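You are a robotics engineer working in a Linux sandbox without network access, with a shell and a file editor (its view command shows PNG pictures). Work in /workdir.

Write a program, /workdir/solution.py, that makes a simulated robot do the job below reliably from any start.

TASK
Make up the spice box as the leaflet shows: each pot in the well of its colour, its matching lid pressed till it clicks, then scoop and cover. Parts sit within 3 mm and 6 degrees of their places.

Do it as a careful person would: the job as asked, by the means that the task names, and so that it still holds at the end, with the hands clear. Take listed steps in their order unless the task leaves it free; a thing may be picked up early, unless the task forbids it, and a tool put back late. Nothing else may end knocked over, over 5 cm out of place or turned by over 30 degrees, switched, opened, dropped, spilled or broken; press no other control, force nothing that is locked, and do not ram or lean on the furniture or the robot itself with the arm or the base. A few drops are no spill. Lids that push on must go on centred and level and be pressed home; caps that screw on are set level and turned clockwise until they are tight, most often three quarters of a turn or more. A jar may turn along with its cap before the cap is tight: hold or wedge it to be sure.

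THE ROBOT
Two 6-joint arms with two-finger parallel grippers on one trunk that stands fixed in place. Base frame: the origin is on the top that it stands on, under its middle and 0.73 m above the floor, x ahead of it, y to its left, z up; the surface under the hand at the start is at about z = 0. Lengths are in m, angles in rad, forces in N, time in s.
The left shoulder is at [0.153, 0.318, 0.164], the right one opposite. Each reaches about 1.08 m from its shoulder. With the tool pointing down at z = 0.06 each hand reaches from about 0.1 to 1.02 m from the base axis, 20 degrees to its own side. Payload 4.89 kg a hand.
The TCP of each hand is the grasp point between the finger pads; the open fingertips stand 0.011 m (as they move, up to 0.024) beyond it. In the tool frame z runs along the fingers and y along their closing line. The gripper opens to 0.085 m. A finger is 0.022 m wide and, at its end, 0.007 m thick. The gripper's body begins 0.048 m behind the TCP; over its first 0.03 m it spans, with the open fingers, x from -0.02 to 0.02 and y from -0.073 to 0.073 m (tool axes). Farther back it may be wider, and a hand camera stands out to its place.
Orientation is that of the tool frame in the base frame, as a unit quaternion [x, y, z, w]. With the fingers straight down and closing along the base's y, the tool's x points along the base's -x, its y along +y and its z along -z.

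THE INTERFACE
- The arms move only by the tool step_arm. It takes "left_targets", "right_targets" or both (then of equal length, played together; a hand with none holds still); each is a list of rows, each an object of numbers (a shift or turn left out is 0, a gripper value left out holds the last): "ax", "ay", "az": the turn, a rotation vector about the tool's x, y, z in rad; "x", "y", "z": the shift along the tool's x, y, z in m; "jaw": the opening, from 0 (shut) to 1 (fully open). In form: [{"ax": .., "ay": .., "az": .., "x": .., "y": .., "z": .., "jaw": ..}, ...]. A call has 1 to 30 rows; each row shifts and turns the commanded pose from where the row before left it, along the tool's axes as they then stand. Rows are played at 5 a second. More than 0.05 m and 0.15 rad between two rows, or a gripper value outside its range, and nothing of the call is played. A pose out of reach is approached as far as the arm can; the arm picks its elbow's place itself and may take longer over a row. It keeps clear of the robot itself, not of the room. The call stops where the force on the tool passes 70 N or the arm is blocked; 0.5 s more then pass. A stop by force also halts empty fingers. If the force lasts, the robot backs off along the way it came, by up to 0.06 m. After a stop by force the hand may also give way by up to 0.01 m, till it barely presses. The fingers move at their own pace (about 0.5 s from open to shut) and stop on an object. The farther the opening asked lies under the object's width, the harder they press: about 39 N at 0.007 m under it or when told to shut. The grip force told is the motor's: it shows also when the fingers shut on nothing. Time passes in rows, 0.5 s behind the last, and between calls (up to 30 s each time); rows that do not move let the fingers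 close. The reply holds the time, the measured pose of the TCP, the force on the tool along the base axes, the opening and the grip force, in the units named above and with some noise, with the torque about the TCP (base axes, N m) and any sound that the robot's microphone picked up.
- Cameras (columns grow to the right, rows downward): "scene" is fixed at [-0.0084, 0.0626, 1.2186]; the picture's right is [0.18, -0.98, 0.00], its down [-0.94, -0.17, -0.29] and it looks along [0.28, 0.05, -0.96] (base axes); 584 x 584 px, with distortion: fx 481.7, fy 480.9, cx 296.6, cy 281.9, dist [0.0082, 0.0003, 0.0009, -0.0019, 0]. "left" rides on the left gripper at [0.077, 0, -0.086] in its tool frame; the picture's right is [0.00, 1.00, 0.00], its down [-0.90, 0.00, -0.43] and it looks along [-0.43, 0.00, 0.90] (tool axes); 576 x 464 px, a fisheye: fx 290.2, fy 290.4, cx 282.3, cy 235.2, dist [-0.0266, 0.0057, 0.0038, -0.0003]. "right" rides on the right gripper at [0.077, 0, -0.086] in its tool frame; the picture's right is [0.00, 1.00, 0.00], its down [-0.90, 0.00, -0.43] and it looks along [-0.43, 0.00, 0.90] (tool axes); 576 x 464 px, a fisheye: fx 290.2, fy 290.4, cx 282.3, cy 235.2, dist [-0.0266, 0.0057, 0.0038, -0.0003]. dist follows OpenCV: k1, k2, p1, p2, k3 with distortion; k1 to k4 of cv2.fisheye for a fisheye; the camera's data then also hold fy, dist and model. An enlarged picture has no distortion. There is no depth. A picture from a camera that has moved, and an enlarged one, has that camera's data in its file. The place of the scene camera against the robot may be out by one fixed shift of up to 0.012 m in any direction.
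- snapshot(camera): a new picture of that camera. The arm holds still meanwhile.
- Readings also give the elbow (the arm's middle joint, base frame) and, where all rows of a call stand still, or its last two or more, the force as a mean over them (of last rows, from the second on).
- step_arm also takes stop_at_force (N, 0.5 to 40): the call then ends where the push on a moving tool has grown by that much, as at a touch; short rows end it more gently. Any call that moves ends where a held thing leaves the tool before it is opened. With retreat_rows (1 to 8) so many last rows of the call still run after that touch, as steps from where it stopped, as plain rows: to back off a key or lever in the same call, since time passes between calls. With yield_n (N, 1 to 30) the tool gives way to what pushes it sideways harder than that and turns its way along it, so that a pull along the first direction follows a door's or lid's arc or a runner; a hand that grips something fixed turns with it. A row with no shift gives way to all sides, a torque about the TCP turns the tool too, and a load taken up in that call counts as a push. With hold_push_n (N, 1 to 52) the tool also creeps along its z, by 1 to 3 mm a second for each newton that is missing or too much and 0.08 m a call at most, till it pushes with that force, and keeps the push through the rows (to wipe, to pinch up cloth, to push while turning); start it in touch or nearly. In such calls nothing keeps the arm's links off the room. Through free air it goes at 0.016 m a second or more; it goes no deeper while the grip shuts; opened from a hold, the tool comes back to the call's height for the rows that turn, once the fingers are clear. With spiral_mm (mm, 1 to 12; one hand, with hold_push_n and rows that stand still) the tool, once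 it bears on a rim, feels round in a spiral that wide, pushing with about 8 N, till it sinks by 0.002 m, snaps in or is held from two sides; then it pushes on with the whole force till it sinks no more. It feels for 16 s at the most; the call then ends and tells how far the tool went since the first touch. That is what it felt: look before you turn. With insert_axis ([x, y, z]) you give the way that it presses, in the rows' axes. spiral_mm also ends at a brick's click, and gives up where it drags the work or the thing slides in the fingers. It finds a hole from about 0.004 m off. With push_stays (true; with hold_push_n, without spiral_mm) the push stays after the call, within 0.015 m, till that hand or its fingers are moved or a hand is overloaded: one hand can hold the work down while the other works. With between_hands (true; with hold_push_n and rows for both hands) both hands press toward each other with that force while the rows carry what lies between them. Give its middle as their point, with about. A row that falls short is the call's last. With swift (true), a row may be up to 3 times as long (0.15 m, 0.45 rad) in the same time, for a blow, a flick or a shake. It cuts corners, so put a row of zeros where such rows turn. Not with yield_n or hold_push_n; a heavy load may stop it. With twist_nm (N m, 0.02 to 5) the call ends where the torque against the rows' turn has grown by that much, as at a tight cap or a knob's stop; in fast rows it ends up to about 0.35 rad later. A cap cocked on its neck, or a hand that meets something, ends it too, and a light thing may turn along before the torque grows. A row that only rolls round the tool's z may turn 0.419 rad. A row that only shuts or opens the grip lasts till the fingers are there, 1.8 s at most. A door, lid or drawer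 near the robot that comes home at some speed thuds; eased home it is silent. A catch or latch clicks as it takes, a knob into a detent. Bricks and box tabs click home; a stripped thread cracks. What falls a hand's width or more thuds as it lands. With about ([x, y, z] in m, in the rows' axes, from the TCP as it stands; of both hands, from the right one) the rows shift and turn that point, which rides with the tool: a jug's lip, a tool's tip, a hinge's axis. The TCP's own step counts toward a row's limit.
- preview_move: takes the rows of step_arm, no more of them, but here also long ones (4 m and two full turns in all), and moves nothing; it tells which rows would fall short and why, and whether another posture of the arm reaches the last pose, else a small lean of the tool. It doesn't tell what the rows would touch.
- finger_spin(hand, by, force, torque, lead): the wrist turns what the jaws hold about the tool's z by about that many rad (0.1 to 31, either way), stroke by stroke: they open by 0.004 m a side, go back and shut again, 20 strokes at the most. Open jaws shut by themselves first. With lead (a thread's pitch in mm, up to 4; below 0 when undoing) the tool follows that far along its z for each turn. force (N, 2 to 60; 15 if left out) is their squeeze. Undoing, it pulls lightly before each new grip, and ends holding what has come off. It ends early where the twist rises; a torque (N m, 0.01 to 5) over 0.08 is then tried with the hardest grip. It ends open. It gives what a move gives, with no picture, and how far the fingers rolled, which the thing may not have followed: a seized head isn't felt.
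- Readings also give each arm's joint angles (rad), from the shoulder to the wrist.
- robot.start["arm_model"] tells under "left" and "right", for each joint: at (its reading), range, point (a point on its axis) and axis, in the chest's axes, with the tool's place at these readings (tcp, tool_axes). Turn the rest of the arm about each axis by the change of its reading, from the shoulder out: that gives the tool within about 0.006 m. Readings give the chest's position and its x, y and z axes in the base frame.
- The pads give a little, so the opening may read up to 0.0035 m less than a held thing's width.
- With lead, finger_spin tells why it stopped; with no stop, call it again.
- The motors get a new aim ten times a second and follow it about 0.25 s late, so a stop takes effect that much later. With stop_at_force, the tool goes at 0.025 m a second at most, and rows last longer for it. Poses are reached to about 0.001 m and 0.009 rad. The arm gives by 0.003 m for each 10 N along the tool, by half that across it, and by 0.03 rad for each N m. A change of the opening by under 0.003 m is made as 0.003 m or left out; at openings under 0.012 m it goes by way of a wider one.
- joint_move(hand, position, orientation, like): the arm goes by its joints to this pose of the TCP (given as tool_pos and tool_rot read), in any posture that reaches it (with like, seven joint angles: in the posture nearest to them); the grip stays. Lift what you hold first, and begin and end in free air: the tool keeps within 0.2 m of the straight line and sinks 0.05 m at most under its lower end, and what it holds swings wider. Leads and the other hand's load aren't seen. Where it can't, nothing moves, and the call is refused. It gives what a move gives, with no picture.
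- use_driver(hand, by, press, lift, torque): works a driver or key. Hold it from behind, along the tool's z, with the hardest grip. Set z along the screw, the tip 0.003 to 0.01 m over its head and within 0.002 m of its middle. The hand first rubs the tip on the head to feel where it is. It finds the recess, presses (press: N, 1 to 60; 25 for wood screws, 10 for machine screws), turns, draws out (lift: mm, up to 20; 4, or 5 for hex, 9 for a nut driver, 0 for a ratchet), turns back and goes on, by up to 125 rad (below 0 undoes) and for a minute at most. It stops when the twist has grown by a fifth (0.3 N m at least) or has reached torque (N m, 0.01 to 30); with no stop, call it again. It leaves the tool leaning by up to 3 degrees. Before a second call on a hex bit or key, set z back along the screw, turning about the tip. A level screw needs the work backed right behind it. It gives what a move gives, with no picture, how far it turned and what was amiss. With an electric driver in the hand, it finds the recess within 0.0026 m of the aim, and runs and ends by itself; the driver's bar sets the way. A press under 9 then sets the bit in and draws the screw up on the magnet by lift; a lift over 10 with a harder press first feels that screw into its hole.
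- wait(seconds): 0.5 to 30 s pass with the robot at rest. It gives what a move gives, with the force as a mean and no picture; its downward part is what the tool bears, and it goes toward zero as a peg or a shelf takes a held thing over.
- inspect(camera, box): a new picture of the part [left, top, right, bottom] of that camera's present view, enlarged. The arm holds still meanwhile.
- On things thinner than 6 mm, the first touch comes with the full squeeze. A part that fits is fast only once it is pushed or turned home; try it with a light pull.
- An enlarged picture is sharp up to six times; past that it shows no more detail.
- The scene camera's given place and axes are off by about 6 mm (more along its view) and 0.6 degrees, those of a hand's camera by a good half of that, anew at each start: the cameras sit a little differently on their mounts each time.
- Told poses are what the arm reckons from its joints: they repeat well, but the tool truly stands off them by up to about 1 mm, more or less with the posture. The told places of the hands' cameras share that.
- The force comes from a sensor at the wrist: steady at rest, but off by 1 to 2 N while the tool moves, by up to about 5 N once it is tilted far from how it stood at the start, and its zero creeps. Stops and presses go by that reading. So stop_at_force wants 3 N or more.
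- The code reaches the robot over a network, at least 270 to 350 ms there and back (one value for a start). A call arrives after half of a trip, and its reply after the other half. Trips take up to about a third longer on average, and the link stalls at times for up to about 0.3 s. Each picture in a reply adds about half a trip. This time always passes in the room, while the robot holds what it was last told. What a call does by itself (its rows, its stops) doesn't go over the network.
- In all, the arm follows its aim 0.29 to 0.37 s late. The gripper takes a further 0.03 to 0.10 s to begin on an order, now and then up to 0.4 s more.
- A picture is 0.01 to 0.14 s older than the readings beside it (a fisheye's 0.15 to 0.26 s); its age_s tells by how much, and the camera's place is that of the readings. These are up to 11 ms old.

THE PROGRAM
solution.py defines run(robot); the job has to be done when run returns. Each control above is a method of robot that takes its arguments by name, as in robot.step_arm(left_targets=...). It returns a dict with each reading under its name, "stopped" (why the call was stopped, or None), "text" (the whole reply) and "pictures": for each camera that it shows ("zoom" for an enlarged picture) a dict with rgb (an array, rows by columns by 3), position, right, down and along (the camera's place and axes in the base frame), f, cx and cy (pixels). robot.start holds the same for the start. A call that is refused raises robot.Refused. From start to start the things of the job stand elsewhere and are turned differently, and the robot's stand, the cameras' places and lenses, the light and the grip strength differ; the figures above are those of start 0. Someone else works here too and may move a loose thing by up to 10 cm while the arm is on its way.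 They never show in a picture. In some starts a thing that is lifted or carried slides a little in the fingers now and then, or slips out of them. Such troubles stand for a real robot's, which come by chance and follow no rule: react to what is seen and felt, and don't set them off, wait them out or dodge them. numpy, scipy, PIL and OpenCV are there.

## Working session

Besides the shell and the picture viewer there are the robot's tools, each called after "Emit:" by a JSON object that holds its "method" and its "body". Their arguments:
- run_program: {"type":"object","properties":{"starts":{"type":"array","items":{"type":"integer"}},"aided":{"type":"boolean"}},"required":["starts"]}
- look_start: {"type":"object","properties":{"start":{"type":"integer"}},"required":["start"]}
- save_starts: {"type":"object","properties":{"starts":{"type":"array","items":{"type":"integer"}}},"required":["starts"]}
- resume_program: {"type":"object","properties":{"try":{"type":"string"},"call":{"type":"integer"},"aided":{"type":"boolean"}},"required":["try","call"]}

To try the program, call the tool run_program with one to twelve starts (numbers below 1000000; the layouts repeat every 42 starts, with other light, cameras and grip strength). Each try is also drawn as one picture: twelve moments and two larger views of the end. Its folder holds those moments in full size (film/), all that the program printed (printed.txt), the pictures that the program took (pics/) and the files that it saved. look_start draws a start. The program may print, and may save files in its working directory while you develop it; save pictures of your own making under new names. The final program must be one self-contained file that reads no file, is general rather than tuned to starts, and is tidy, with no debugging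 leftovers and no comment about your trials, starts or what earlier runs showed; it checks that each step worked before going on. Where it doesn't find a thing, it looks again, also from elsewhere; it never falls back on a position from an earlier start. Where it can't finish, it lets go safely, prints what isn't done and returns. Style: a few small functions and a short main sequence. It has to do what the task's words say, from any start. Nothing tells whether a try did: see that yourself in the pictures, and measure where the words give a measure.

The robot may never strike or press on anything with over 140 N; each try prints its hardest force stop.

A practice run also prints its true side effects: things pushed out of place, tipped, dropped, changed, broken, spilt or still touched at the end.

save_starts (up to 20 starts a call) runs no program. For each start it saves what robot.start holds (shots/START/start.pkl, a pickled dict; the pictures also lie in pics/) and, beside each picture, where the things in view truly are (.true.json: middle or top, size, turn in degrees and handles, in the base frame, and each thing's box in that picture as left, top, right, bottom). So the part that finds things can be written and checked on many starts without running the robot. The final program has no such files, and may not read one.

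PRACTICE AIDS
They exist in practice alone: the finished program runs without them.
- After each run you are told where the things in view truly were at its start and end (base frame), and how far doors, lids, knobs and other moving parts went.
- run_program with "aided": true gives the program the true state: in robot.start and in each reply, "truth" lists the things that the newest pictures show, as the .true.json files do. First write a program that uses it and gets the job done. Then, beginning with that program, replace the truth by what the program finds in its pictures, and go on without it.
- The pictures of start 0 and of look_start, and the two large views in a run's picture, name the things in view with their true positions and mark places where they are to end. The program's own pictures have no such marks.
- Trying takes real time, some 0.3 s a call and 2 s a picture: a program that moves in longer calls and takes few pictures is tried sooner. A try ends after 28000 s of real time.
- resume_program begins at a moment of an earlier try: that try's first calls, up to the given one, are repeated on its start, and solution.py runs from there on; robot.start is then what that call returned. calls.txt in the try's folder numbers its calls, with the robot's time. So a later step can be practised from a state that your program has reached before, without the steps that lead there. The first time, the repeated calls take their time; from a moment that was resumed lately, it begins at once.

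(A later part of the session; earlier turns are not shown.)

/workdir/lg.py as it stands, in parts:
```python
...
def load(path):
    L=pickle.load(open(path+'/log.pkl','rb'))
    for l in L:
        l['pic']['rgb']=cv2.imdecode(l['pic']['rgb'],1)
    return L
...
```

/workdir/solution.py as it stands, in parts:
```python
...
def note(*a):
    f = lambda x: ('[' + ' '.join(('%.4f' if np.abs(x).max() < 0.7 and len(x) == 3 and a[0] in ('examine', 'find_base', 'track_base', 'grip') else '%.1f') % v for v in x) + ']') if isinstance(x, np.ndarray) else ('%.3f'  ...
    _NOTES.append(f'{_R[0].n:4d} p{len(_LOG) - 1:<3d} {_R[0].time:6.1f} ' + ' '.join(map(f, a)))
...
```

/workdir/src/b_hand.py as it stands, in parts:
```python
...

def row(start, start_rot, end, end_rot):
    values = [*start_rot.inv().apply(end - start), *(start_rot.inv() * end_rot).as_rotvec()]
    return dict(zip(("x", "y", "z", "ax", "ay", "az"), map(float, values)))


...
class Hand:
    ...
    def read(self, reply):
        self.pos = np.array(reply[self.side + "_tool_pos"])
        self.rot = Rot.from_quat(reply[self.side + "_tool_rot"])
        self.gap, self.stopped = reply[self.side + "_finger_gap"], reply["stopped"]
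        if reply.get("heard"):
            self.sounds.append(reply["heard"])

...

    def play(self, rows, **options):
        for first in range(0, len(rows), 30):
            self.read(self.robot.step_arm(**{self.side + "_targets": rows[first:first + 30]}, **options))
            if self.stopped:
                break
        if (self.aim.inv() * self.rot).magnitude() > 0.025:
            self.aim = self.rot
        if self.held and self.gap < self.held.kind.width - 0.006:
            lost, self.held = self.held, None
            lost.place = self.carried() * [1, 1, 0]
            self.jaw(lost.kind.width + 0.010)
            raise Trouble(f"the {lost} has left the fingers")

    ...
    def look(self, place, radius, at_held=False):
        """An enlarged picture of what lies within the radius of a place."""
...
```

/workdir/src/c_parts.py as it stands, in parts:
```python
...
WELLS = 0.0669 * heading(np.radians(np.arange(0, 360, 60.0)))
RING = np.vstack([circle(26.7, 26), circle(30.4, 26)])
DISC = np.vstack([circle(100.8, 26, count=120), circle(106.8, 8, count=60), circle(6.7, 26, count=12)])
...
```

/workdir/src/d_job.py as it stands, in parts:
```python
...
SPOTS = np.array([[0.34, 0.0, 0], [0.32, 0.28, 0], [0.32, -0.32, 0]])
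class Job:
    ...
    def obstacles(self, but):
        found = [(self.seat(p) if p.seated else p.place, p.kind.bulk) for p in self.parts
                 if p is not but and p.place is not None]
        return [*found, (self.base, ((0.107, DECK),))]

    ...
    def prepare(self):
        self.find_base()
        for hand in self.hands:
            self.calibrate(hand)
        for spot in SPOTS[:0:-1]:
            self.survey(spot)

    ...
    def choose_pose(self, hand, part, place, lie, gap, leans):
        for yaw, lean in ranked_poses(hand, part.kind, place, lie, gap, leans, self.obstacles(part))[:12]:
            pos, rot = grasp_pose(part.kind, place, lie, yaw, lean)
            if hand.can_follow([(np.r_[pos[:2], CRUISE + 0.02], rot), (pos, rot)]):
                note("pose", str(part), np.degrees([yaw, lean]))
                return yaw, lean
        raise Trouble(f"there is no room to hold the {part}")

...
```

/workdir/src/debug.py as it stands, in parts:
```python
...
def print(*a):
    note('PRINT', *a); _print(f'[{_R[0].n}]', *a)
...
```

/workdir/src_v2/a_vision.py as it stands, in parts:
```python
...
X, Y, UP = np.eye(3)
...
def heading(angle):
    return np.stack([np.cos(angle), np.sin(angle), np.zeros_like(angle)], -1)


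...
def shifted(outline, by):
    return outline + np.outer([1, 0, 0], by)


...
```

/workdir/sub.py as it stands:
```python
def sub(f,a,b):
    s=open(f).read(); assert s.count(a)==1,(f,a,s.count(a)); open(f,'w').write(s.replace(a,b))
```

```bash
cd /workdir && cat > mkfinal.sh <<'E'
cat src/a_vision.py src/b_hand.py src/c_parts.py src/d_job.py | grep -v '^ *note(' > solution.py && python -c "import solution" && wc -l solution.py && awk 'length>120{print FILENAME": "FNR" too long"}' solution.py; python -m pyflakes solution.py 2>/dev/null
E
sh mkfinal.sh; sed -n '/^# Spices in/,$p' solution.py
```

```text
830 solution.py
# Spices in the leaflet's order, with the colour of their lid and well and of the spice itself.
SPICES = ("mint", "turmeric", "chilli", "pepper", "cumin", "salt")
PAINTS = ((68, 116, 50), (192, 146, 32), (158, 47, 36), (40, 37, 35), (200, 104, 34), (48, 76, 123))
POWDERS = ((65, 67, 34), (150, 96, 22), (113, 34, 26), (57, 49, 42), (91, 64, 35), (180, 172, 158))

DECK = 0.026
WELLS = 0.0669 * heading(np.radians(np.arange(0, 360, 60.0)))
RING = np.vstack([circle(26.7, 26), circle(30.4, 26)])
DISC = np.vstack([circle(100.8, 26, count=120), circle(106.8, 8, count=60), circle(6.7, 26, count=12)])
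TIPS = [Rot.from_rotvec(heading(way) * tip) for tip in np.radians(np.arange(15, 61, 15))
        for way in np.linspace(0, 2 * np.pi, int(1 + 20 * np.sin(tip)), endpoint=False)]
EMPTY_BASE = np.vstack([DISC, *(shifted(RING, well) for well in WELLS)])


@dataclass(eq=False)
class Kind:
    """The shape of a part, with heights from its foot, and how it is handled."""
    name: str
    outline: np.ndarray
    bulk: tuple             # radius and height of the cylinders that it fills
    width: float            # between the pads
    grip: float             # height of the fingertips
    mouth: np.ndarray       # outline of what takes it
    brim: float             # height of that mouth above the table
    seat: float             # height of its foot in the box
    colours: tuple = ()
    patch: tuple = ()       # radius and height in mm where its colour shows

    @property
    def radius(self):
        return max(radius for radius, _ in self.bulk)

    @property
    def height(self):
        return max(height for _, height in self.bulk)

    @property
    def turns(self):
        return X / self.radius, Y / self.radius


POT = Kind("pot", np.vstack([circle(25.9, 40), circle(23.8, 40), circle(26.1, 22.2, True), circle(25.6, 0.3, True)]),
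           ((0.026, 0.040),), 0.052, 0.026, RING, DECK, 0.008, POWDERS, (9, 32.6))
LID = Kind("lid", np.vstack([circle(25.9, 9.2), circle(9, 22.4, count=24), circle(7, 24.3, count=24),
                             circle(25.8, 5.9, True)]),
           ((0.026, 0.009), (0.009, 0.0243)), 0.018, 0.011, shifted(POT.outline[:80], UP * POT.seat), 0.048, 0.042,
           PAINTS, (20, 9.2))
SCOOP = Kind("scoop", np.vstack([circle(11, 59.8), circle(7.9, 59.8), circle(11, 37.5, True),
                                 circle(5.5, 0.7, True, 20)]),
             ((0.011, 0.060),), 0.022, 0.042, circle(6.7, 26), DECK, 0.008)
COVER = Kind("cover", np.vstack([circle(12, 91), circle(14.9, 87), circle(11, 67.2, True),
                                 circle(101.6, 67, count=60), circle(104.6, 67, count=60)]),
             ((0.107, 0.067), (0.015, 0.091)), 0.030, 0.074, DISC, DECK, 0.008)


@dataclass(eq=False)
class Part:
    kind: Kind
    spice: str = ""
    place: np.ndarray = None    # the middle of its foot
    lie: Rot = LEVEL            # how it is tipped
    home: np.ndarray = None     # where it was first seen
    seated: bool = False
    done: bool = False

    def __str__(self):
        return f"{self.spice} {self.kind.name}".strip()


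def spice_of(view, kind, place, rot=LEVEL):
    if not kind.colours:
        return ""
    return SPICES[view.colour_gaps(place + rot.apply(circle(*kind.patch)[:, 0]), kind.colours).argmin()]


def examine(hand, kind, guess, lie=LEVEL):
    """Look closely for a part about here; gives how sure that is, its place, its lie and its spice."""
    tipped = is_tipped(lie)
    view = hand.look(guess + lie.apply(UP * kind.height / 2), max(kind.radius, kind.height / 2) + 0.015)
    place, lie, share = view.locate(kind.outline, guess, (lie,), kind.turns if tipped else ())
    return share - 0.1 * tipped, place, lie, spice_of(view, kind, place, lie)


def hand_points(gap):
    """Points all over the fingers and the camera, in the tool frame."""
    camera = list(product((0.0, 0.1), (-0.035, 0.035), (-0.15, -0.07)))
    wrist = list(product((-0.038, 0.038), (-0.038, 0.038), (-0.15, -0.078)))
    grid = np.array(list(product(np.linspace(0, 1, 5), repeat=3)))
    return np.vstack([np.min(box, 0) + grid * np.ptp(box, 0) for box in (*finger_boxes(gap), camera, wrist)])


def grasp_pose(kind, place, lie, yaw, lean):
    """The tool's pose for holding a part, with the lower corner of the fingertips at its grip height."""
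    rot, off = tool(yaw, lean), 0.012 * np.sin(lean)
    pos = UP * (kind.grip + (0.011 - abs(off)) * abs(np.sin(lean))) - rot.apply([-off, 0, fingertip(kind.width)])
    return place + lie.apply(pos), lie * rot


def suits_arm(hand, pos, rot):
    """Whether the fingers close level and the wrist stays clear of the foot and of the leaflet."""
    wrist = hand.wrist(pos, rot)
    return (abs(rot.apply(Y)[2]) < 0.12 and slant(rot) < 0.9 and span(wrist) > NEAREST - 0.02
            and (hand.foot + wrist)[0] < max(FARTHEST, pos[0] + 0.03))


def ranked_poses(hand, kind, place, lie, gap, leans, others):
    """Yaws and leans for holding a part at this place, the roomiest and plainest first."""
    points, ranked, widest = hand_points(gap), [], 180 if is_tipped(lie) else 90
    for turn, lean in product(np.radians(np.arange(-widest, widest + 1, 7.5)), leans):
        yaw = hand.bearing(place) + turn
        pos, rot = grasp_pose(kind, place, lie, yaw, lean)
        world, wrist = pos + rot.apply(points), span(hand.wrist(pos, rot))
        room = min([0.012] + [np.maximum(span(world - at) - radius, world[:, 2] - at[2] - height).min()
                              for at, bulk in others for radius, height in bulk])
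        strain = 0.02 * abs(lean) + 0.001 * abs(turn) + 0.05 * wrist * (lean != 0) + 0.3 * max(NEAREST - wrist, 0)
        failures = sum(span(pos - at) < 0.06 and (rot * bad.inv()).magnitude() < 0.5 for at, bad in hand.awkward)
        if room > -0.003 and abs(yaw) < 3.0 and suits_arm(hand, pos, rot):
            ranked.append((failures, max(0.001 - room, 0), strain - room, yaw, lean))
    return [entry[-2:] for entry in sorted(ranked)]


def likely_places(patches, kind, floors, count):
    """Where pictures of patches of the table suggest parts of this kind, standing at any of these heights."""
    fits = [view.fit(kind.outline, guess, blurs=(1.5, 0.7)) for (view, middle, reach), floor in product(patches, floors)
            for guess in view.scan(kind.outline, middle + UP * floor, reach, count)]
    places = []
    for place, _, share in sorted(fits, key=lambda fit: -fit[2]):
        if share > 0.33 and all(span(place - other) > 0.02 for other in places):
            places.append(place)
    return places[:count]


def tipped_poses(patches, part):
    """Places and orientations in which these pictures suggest that a fallen part lies."""
    kind, seeds = part.kind, []
    for (view, middle, reach), rot in product(patches, TIPS):
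        start = middle + UP * 0.04 - rot.apply(UP * kind.height / 2)
        seeds += [(view.support(kind.outline, place, rot, 0.002)[0], view, place, rot)
                  for place in view.scan(kind.outline[::2], start, reach, 4, 0.004, rot)
                  if spice_of(view, kind, place, rot) == part.spice]
    fits = [view.fit(kind.outline, place, rot, (X, Y, 4 * unit(view.origin - place)), kind.turns, (2, 1, 0.5))
            for _, view, place, rot in sorted(seeds, key=lambda seed: -seed[0])[:30]]
    return [fit[:2] for fit in sorted(fits, key=lambda fit: -fit[2])[:5]]


def find_parts(hand, spot, lost):
    """All that looks like a part around a spot, the surest first; a lost one may be raised or tipped."""
    patches = [(spot, 0.27), *((spot + [x, y, 0], 0.14) for x, y in product((-0.1, 0.1), repeat=2))]
    patches = [(hand.look(middle, reach), middle, reach) for middle, reach in patches]
    guesses = [(lost.kind, *pose) for pose in tipped_poses(patches[1:], lost)] if lost else []
    for kind, count in ((POT, 10), (LID, 10), (SCOOP, 3), (COVER, 1)):
        floors = (0.002, 0.024, 0.044) if lost and kind is lost.kind else (0.004,)
        guesses += [(kind, place) for place in likely_places(patches, kind, floors, count)]
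    return sorted(((*examine(hand, *guess), guess[0]) for guess in guesses), key=lambda find: -find[0])


def match_base(view, outline, middle, yaws):
    """Search a picture for the base; gives its place, its turn and how well it fits."""
    places = view.scan(DISC, middle, 0.22, 5, 0.004)
    shares = np.array([view.support(outline, places, spin(yaw), 0.003) for yaw in yaws])
    i, j = np.unravel_index(shares.argmax(), shares.shape)
    return view.fit(outline, places[j], spin(yaws[i]), turns=(15 * UP,), blurs=(4, 2, 1))


def find_rings(view, base, turn):
    """The middles of the six rings of the empty base, as this picture has them."""
    place, rot, share = view.fit(EMPTY_BASE, base, turn, (X, Y, unit(view.origin - base)),
                                 (15 * UP, 10 * X, 10 * Y), (5, 2.5, 1, 0.5))
    if share < 0.55:
        raise Trouble("the base is not where it was")
    return rot.apply(UP * DECK) + [view.fit(RING, place + rot.apply(well), rot, blurs=(0.7, 0.3))[0] for well in WELLS]


def solve_mount(sights, base, turn):
    """The camera's offset and the base's place and turn that make all views of the rings agree."""
    def misses(x):
        rings, across = np.r_[x[6:8], DECK] + spin(x[8]).apply(WELLS), []
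        for view, seen in sights:
            origin, axes = view.pose(x[:6])
            across.append(np.cross((rings - origin) @ axes, unit((seen - view.origin) @ view.axes)))
        return np.r_[np.ravel(across) / (0.2 * MM), x[:6] / 0.015]

    best = least_squares(misses, np.r_[np.zeros(6), base[:2], turn.as_rotvec()[2]], loss="soft_l1", x_scale=MM)
    if np.median(np.abs(best.fun)) > 2:
        raise Trouble("the views of the base do not agree")
    return best.x[:6], np.r_[best.x[6:8], 0], spin(best.x[8])


def measure_held(hand):
    """See how the part sits in the fingers; gives the tool's orientation that holds it level, or None."""
    kind, place = hand.held.kind, hand.carried()
    size = max(kind.radius, kind.height / 2)
    view = hand.look(place + UP * kind.height * 0.6, size + 0.012, at_held=True)
    rots = [hand.rot * Rot.from_rotvec(Y * tilt) * hand.tilt for tilt in (0, -0.1, 0.1, -0.2, 0.2, -0.3, 0.3)]
    seen, rot, share = view.locate(kind.outline, place, rots, (X / size, Y / size))
    if share < 0.55:
        return None
    hand.offset, hand.tilt = hand.rot.inv().apply(seen - hand.pos), hand.rot.inv() * rot
    return Rot.from_rotvec(np.cross(rot.apply(UP), UP)) * hand.rot


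def press(hand, lid):
    """Press on the knob with shut fingers until the lid has clicked."""
    above = np.r_[lid.place[:2], LID.seat + LID.height + fingertip(0) + 0.008]
    hand.move(np.r_[above[:2], CRUISE], tool(hand.bearing(above)), 0.0)
    hand.feel(above - hand.pos, 0.005)
    hand.settle(above)
    hand.feel(-UP * 0.012)
    for force in (35, 50):
        hand.play([{}] * 10, hold_push_n=force)
        if hand.clicked():
            break
    hand.rise()
    if not hand.clicked():
        raise Trouble(f"the {lid} did not click")


# Spots ahead of the robot and to either side that are looked over when something has to be found.
SPOTS = np.array([[0.34, 0.0, 0], [0.32, 0.28, 0], [0.32, -0.32, 0]])


class Job:
    """What is known of the box and its parts, and the steps that put them together."""

    def __init__(self, robot):
        self.robot, self.sounds = robot, []
        self.hands = [Hand(robot, side, self.sounds) for side in ("right", "left")]
        self.parts = [Part(kind, spice) for kind in (POT, LID) for spice in SPICES] + [Part(SCOOP), Part(COVER)]
        self.base, self.turn, self.wells = None, LEVEL, {"": np.zeros(3)}

    def seat(self, part):
        return self.base + self.turn.apply(self.wells[part.spice]) + UP * part.kind.seat

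    def obstacles(self, but):
        found = [(self.seat(p) if p.seated else p.place, p.kind.bulk) for p in self.parts
                 if p is not but and p.place is not None]
        return [*found, (self.base, ((0.107, DECK),))]

    def hand_for(self, place):
        """The nearer hand, with the other one out of its way."""
        hand, other = sorted(self.hands, key=lambda h: span(h.foot - place))
        other.rest()
        return hand

    def find_base(self):
        for spot in SPOTS:
            hand = self.hand_for(spot)
            hand.overlook(spot)
            place, turn, share = match_base(hand.look(spot, 0.25), EMPTY_BASE, spot, np.radians(np.arange(0, 60, 3)))
            if share > 0.45:
                self.base, self.turn = place, turn
                return
        raise Trouble("the base is not to be seen")

    def calibrate(self, hand):
        """Work out how the camera sits on the hand from four views of the wells, and name the wells."""
        self.hand_for(hand.foot)
        sights, gaps = [], 0
        for turn, lean, distance in ((-0.9, 0, 0.3), (-1.55, 0, 0.2), (-0.1, 0.45, 0.2), (1.45, 0, 0.2)):
            rot = tool(hand.bearing(self.base) - turn * np.sign(hand.foot[1]), lean)
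            hand.move(hand.facing(self.base + UP * DECK, distance, rot), rot, OPEN)
            view = hand.look(self.base + UP * DECK, 0.12)
            rings = find_rings(view, self.base, self.turn)
            gaps += np.array([view.colour_gaps(at + circle(28.5, 0)[:, 0], PAINTS) for at in rings])
            sights.append((view, rings))
        hand.mount, self.base, self.turn = solve_mount(sights, self.base, self.turn)
        self.wells.update({SPICES[j]: WELLS[i] for i, j in zip(*linear_sum_assignment(gaps))})

    def prepare(self):
        self.find_base()
        for hand in self.hands:
            self.calibrate(hand)
        for spot in SPOTS[:0:-1]:
            self.survey(spot)

    def track_base(self, hand):
        """Check where the base stands now, with what is in it."""
        tops = {spice: RING for spice in SPICES}
        tops.update({p.spice: shifted(p.kind.outline[:-40], UP * p.kind.seat) for p in self.parts if p.seated})
        outline = np.vstack([DISC, *(shifted(top, self.wells[spice]) for spice, top in tops.items())])
        place, turn, share = hand.look(self.base + UP * DECK, 0.13).fit(outline, self.base, self.turn, turns=(15 * UP,))
        moved = share < 0.22
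        if moved:
            hand.rise(0.25)
            yaws = self.turn.as_rotvec()[2] + np.radians(np.arange(-30, 30, 3))
            place, turn, share = match_base(hand.look(self.base, 0.25), outline, self.base, yaws)
        if share >= 0.22:
            self.base, self.turn = place, turn
        if moved:
            raise Trouble("the base is not where it was")

    def height_near(self, track, part, margin=0.0):
        """The top of the highest thing that a part would pass over along this track."""
        return max([0.0] + [at[2] + top for at, bulk in self.obstacles(part) for radius, top in bulk
                            if span(track - at).min() < radius + part.kind.radius + margin])

    def could_rest(self, part, place, lie):
        """Whether a part at this place would be neither inside the base nor in the air."""
        lowest = 0.003 if span(place - self.base) < 0.1 else -0.006
        return lowest < place[2] < self.height_near(place, part) + 0.012 + part.kind.radius * np.sin(slant(lie))

    def survey(self, spot, yaw=0.0, lost=None):
        """Note where the loose parts around this spot stand."""
        hand = self.hand_for(spot)
        hand.overlook(spot, yaw)
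        taken = {}
        for share, place, lie, spice, kind in find_parts(hand, spot, lost):
            part = next(p for p in self.parts if p.kind is kind and p.spice == spice)
            top = place + lie.apply(UP * kind.height)
            if (share > 0.6 and part not in taken and self.could_rest(part, place, lie)
                    and all(np.linalg.norm(top - other) > 0.025 for other in taken.values())):
                taken[part] = top
                if part is lost or (place[2] < 0.012 and not part.seated):
                    part.place, part.lie = place, lie
                    part.home = place if part.home is None else part.home

    def search(self, part):
        """Look for a part where it last was, then everywhere, then from another side."""
        last = [] if part.place is None else [part.place * [1, 1, 0]]
        part.place = None
        for yaw, spot in product((0.0, 0.7), [*last, *SPOTS]):
            self.survey(spot, -yaw * np.sign(spot[1]), part)
            if part.place is not None:
                return
        raise Trouble(f"the {part} is not to be seen")

    def make_room(self, part):
        """Return any loose part that has been shifted up against this one."""
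        for other in self.parts:
            if other is not part and other.place is not None and not other.seated:
                close = part.kind.radius + other.kind.radius + 0.028
                if span(other.place - part.place) < min(close, span(other.home - part.place) - 0.005):
                    self.put_back(self.pick(other))

    def choose_pose(self, hand, part, place, lie, gap, leans):
        for yaw, lean in ranked_poses(hand, part.kind, place, lie, gap, leans, self.obstacles(part))[:12]:
            pos, rot = grasp_pose(part.kind, place, lie, yaw, lean)
            if hand.can_follow([(np.r_[pos[:2], CRUISE + 0.02], rot), (pos, rot)]):
                return yaw, lean
        raise Trouble(f"there is no room to hold the {part}")

    def pick(self, part):
        """Come down on a part in two stages, looking at it before each, and grip it."""
        kind, opening = part.kind, part.kind.width + 0.016
        hand = self.hand_for(part.place)
        hand.rise()
        leans = np.radians([0, *range(10, 50, 5), *([-10, -20, -30] if is_tipped(part.lie) else [])])
        hand.grasp = self.choose_pose(hand, part, part.place, part.lie, opening, leans)
        pos, rot = grasp_pose(kind, part.place, part.lie, *hand.grasp)
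        hand.move(np.r_[pos[:2], max(CRUISE, pos[2] + 0.05)], rot, OPEN)
        for above, step in ((kind.height - kind.grip + 0.008, 0.005), (0.0, 0.002)):
            share, place, lie, spice = examine(hand, kind, part.place, part.lie)
            if share < 0.6 or spice != part.spice:
                raise Trouble(f"the {part} is not where it was")
            part.place, part.lie = place, lie
            pos, rot = grasp_pose(kind, place, lie, *hand.grasp)
            hand.move(np.r_[pos[:2], hand.pos[2]], gap=opening)
            hand.feel(pos + UP * above - hand.pos, step)
            if hand.pos[2] > pos[2] + above + 0.003:
                hand.give_up(pos, rot, f"the fingers met something on their way to the {part}")
        hand.jaw(kind.width - 0.012)
        if abs(hand.gap - kind.width) > 0.004:
            hand.jaw(opening)
            raise Trouble(f"the {part} did not come between the fingers")
        hand.held = part
        hand.offset, hand.tilt = hand.rot.inv().apply(part.place - hand.pos), hand.rot.inv() * part.lie
        return hand

    def carry(self, hand, goal, rot):
        """Lift the held part just over what stands in the way and bring its foot over the goal."""
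        height = 0.016 + max(0.048, self.height_near(np.linspace(hand.carried(), goal, 30), hand.held, 0.03))
        lowest = hand.carried()[2] - hand.held.kind.radius * np.sin(slant(hand.rot * hand.tilt))
        hand.rise(hand.pos[2] + height - lowest)
        hand.move(np.r_[goal[:2], height] - rot.apply(hand.offset), rot)

    def put_back(self, hand):
        """Set the held part down where it was first seen."""
        self.carry(hand, hand.held.home, tool(*hand.grasp))
        hand.set_down()

    def find_mouth(self, hand, part):
        """The middle of the opening that takes the part, brought down to the table."""
        self.track_base(hand)
        guess = self.seat(part) * [1, 1, 0]
        view = hand.look(guess + UP * part.kind.brim, part.kind.radius + 0.015)
        seed = view.scan(part.kind.mouth, guess, 0.004 if part.kind is LID else 0.002, 1, 0.0005)[0]
        mouth, _, share = view.fit(part.kind.mouth, seed, blurs=(0.3,))
        if share < (0.2 if part.kind is COVER else 0.5):
            raise Trouble(f"the place for the {part} is not clear")
        return mouth

    def insert(self, hand, part):
        """Bring the held part over its seat, line it up by eye and lower it until it rests."""
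        kind = part.kind
        yaw, lean = self.choose_pose(hand, part, self.seat(part), LEVEL, kind.width + 0.010, hand.grasp[1:])
        aside = (0.045 + 0.04 * lean) * heading(yaw) * (kind is not COVER)
        self.carry(hand, self.seat(part) + aside, tool(yaw, lean))
        mouth = self.find_mouth(hand, part)
        rot = measure_held(hand)
        if rot is None:
            self.put_back(hand)
            raise Trouble(f"the {part} sat badly in the fingers")
        above = mouth + UP * (kind.brim + 0.005)
        hand.move(np.r_[mouth[:2], hand.carried()[2]] - rot.apply(hand.offset), rot)
        if hand.feel(above - hand.carried(), 0.004):
            hand.settle(above, hand.offset)
            hand.feel(-UP * (above[2] - kind.seat + 0.005), 0.0015, 5)
        if hand.carried()[2] > kind.seat + 0.0035 and not hand.clicked():
            hand.give_up(hand.pos, hand.rot, f"the {part} did not go in")
        hand.let_go()

    def in_seat(self, part):
        return np.linalg.norm(part.place - self.seat(part)) < 0.004 and slant(part.lie) < 0.1

    def check_seated(self, hand, part):
        share, part.place, part.lie, spice = examine(hand, part.kind, self.seat(part))
        part.seated = share > 0.5 and spice == part.spice and self.in_seat(part)
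        if not part.seated:
            raise Trouble(f"the {part} does not sit in its place")

    def take_stock(self, part):
        """Find out how things stand with a part, and clear the way to it."""
        for hand in self.hands:
            if hand.held is part:
                return
            if hand.held:
                self.put_back(hand)
        self.search(part)
        part.seated = self.in_seat(part)
        if not part.seated:
            self.make_room(part)

    def install(self, part, again):
        """Take up the work on a part wherever it stands, and finish it."""
        if again or part.place is None:
            self.take_stock(part)
        if part.seated:
            hand = self.hand_for(part.place)
        else:
            hand = next((h for h in self.hands if h.held), None) or self.pick(part)
            self.insert(hand, part)
            self.check_seated(hand, part)
        if part.kind is LID:
            press(hand, part)
        part.done = True
        self.sounds.clear()

    def withdraw(self, again):
        """Put back what is still held, or else set it down where it is, and take both hands away."""
        for hand in self.hands:
            if hand.held and again:
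                hand.set_down()
            elif hand.held:
                self.put_back(hand)
        for hand in self.hands:
            hand.rest()

    def persist(self, step, tries):
        """Repeat a step, telling it whether it has failed before; False if it never goes through."""
        for count in range(tries):
            try:
                step(count > 0)
                return True
            except (Trouble, self.robot.Refused) as trouble:
                print(trouble)
        return False


def run(robot):
    job = Job(robot)
    if job.persist(lambda again: job.prepare(), 3):
        for part in job.parts:
            if not job.persist(lambda again: job.install(part, again), 6):
                break
    job.persist(job.withdraw, 3)
    undone = [str(part) for part in job.parts if not part.done]
    print("Not done: " + ", ".join(undone) if undone else "The spice box is made up.")
```

```bash
cd /workdir && python - <<'E'
from sub import sub
C='src/c_parts.py'; D='src/d_job.py'; B='src/b_hand.py'; A='src/a_vision.py'
sub(C,'''    @property
    def turns(self):
        return X / self.radius, Y / self.radius
''','''    @property
    def size(self):
        return max(self.radius, self.height / 2)

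    @property
    def turns(self):
        """Tilts that move its edge by a unit of length."""
        return X / self.size, Y / self.size
''')
sub(C,"max(kind.radius, kind.height / 2) + 0.015)","kind.size + 0.015)")
sub(C,'''    size = max(kind.radius, kind.height / 2)
    view = hand.look(place + UP * kind.height * 0.6, size + 0.012, at_held=True)''','''    view = hand.look(place + UP * kind.height * 0.6, kind.size + 0.012, at_held=True)''')
sub(C,"rots, (X / size, Y / size))","rots, kind.turns)")
sub(C,'''DECK = 0.026
WELLS''','''# The base: the height of its top, the middles of its wells, and outlines in its own frame.
DECK = 0.026
WELLS''')
sub(C,'''TIPS = [Rot.from_rotvec(heading(way) * tip) for tip in np.radians(np.arange(15, 61, 15))
        for way in np.linspace(0, 2 * np.pi, int(1 + 20 * np.sin(tip)), endpoint=False)]
EMPTY_BASE = np.vstack([DISC, *(shifted(RING, well) for well in WELLS)])
''','''EMPTY_BASE = np.vstack([DISC, *(shifted(RING, well) for well in WELLS)])

# Orientations in which a fallen part is looked for.
TIPS = [Rot.from_rotvec(heading(way) * tip) for tip in np.radians(np.arange(15, 61, 15))
        for way in np.linspace(0, 2 * np.pi, int(1 + 20 * np.sin(tip)), endpoint=False)]
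''')
sub(C,'''class Part:
''','''class Part:
    """One loose part and what is known of it."""
''')
sub(D,'''    def obstacles(self, but):
''','''    def obstacles(self, but):
        """The places and bulks of the base and of all parts but one."""
''')
sub(D,'''    def prepare(self):
''','''    def prepare(self):
        """Find the base, calibrate both cameras on it and look over the parts to either side."""
''')
sub(D,'''    def choose_pose(self, hand, part, place, lie, gap, leans):
''','''    def choose_pose(self, hand, part, place, lie, gap, leans):
        """The best yaw and lean for holding the part at this place that the arm can reach."""
''')
sub(D,"for spot in SPOTS[:0:-1]:","for spot in SPOTS[1:]:")
sub(D,"[[0.34, 0.0, 0], [0.32, 0.28, 0], [0.32, -0.32, 0]]","[[0.34, 0.0, 0], [0.32, -0.32, 0], [0.32, 0.28, 0]]")
sub(B,'''def row(start, start_rot, end, end_rot):
''','''def row(start, start_rot, end, end_rot):
    """The row of step_arm that leads from one pose to another."""
''')
sub(B,'''    def play(self, rows, **options):
''','''    def play(self, rows, **options):
        """Play rows until they end or are stopped, and notice if the held part has gone."""
''')
E
sh mkfinal.sh; python - <<'E'
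import pickle,glob,numpy as np
worst={}
for run in sorted(glob.glob('/workdir/runs/025*')+glob.glob('/workdir/runs/018*')):
    if 'made up' not in open(run+'/printed.txt').read(): continue
    T={t['name']:t for t in pickle.load(open(run+'/log.pkl','rb'))[-1]['truth']}
    b=np.array(T['spice box base']['centre'][:2]); yaw=np.radians(T['spice box base']['yaw'])
    for n,t in T.items():
        k=n.split()[-1]
        if k not in('pot','lid','scoop','cover'): continue
        c=np.array(t['centre'][:2])-b
        W=[np.zeros(2)] if k in('scoop','cover') else [0.0669*np.array([np.cos(a),np.sin(a)]) for a in yaw+np.radians(np.arange(0,360,60))]
        worst.setdefault(k,[]).append((min(np.linalg.norm(c-w) for w in W)*1e3,t['tilt']))
for k,v in worst.items(): print(k,len(v),np.max(v,0).round(1),np.mean(v,0).round(1))
E
```

```text
843 solution.py
pot 114 [2.3 0. ] [0.9 0. ]
scoop 19 [1.4 0. ] [0.9 0. ]
cover 19 [1.4 0. ] [0.8 0. ]
lid 114 [2.3 0. ] [0.9 0. ]
```

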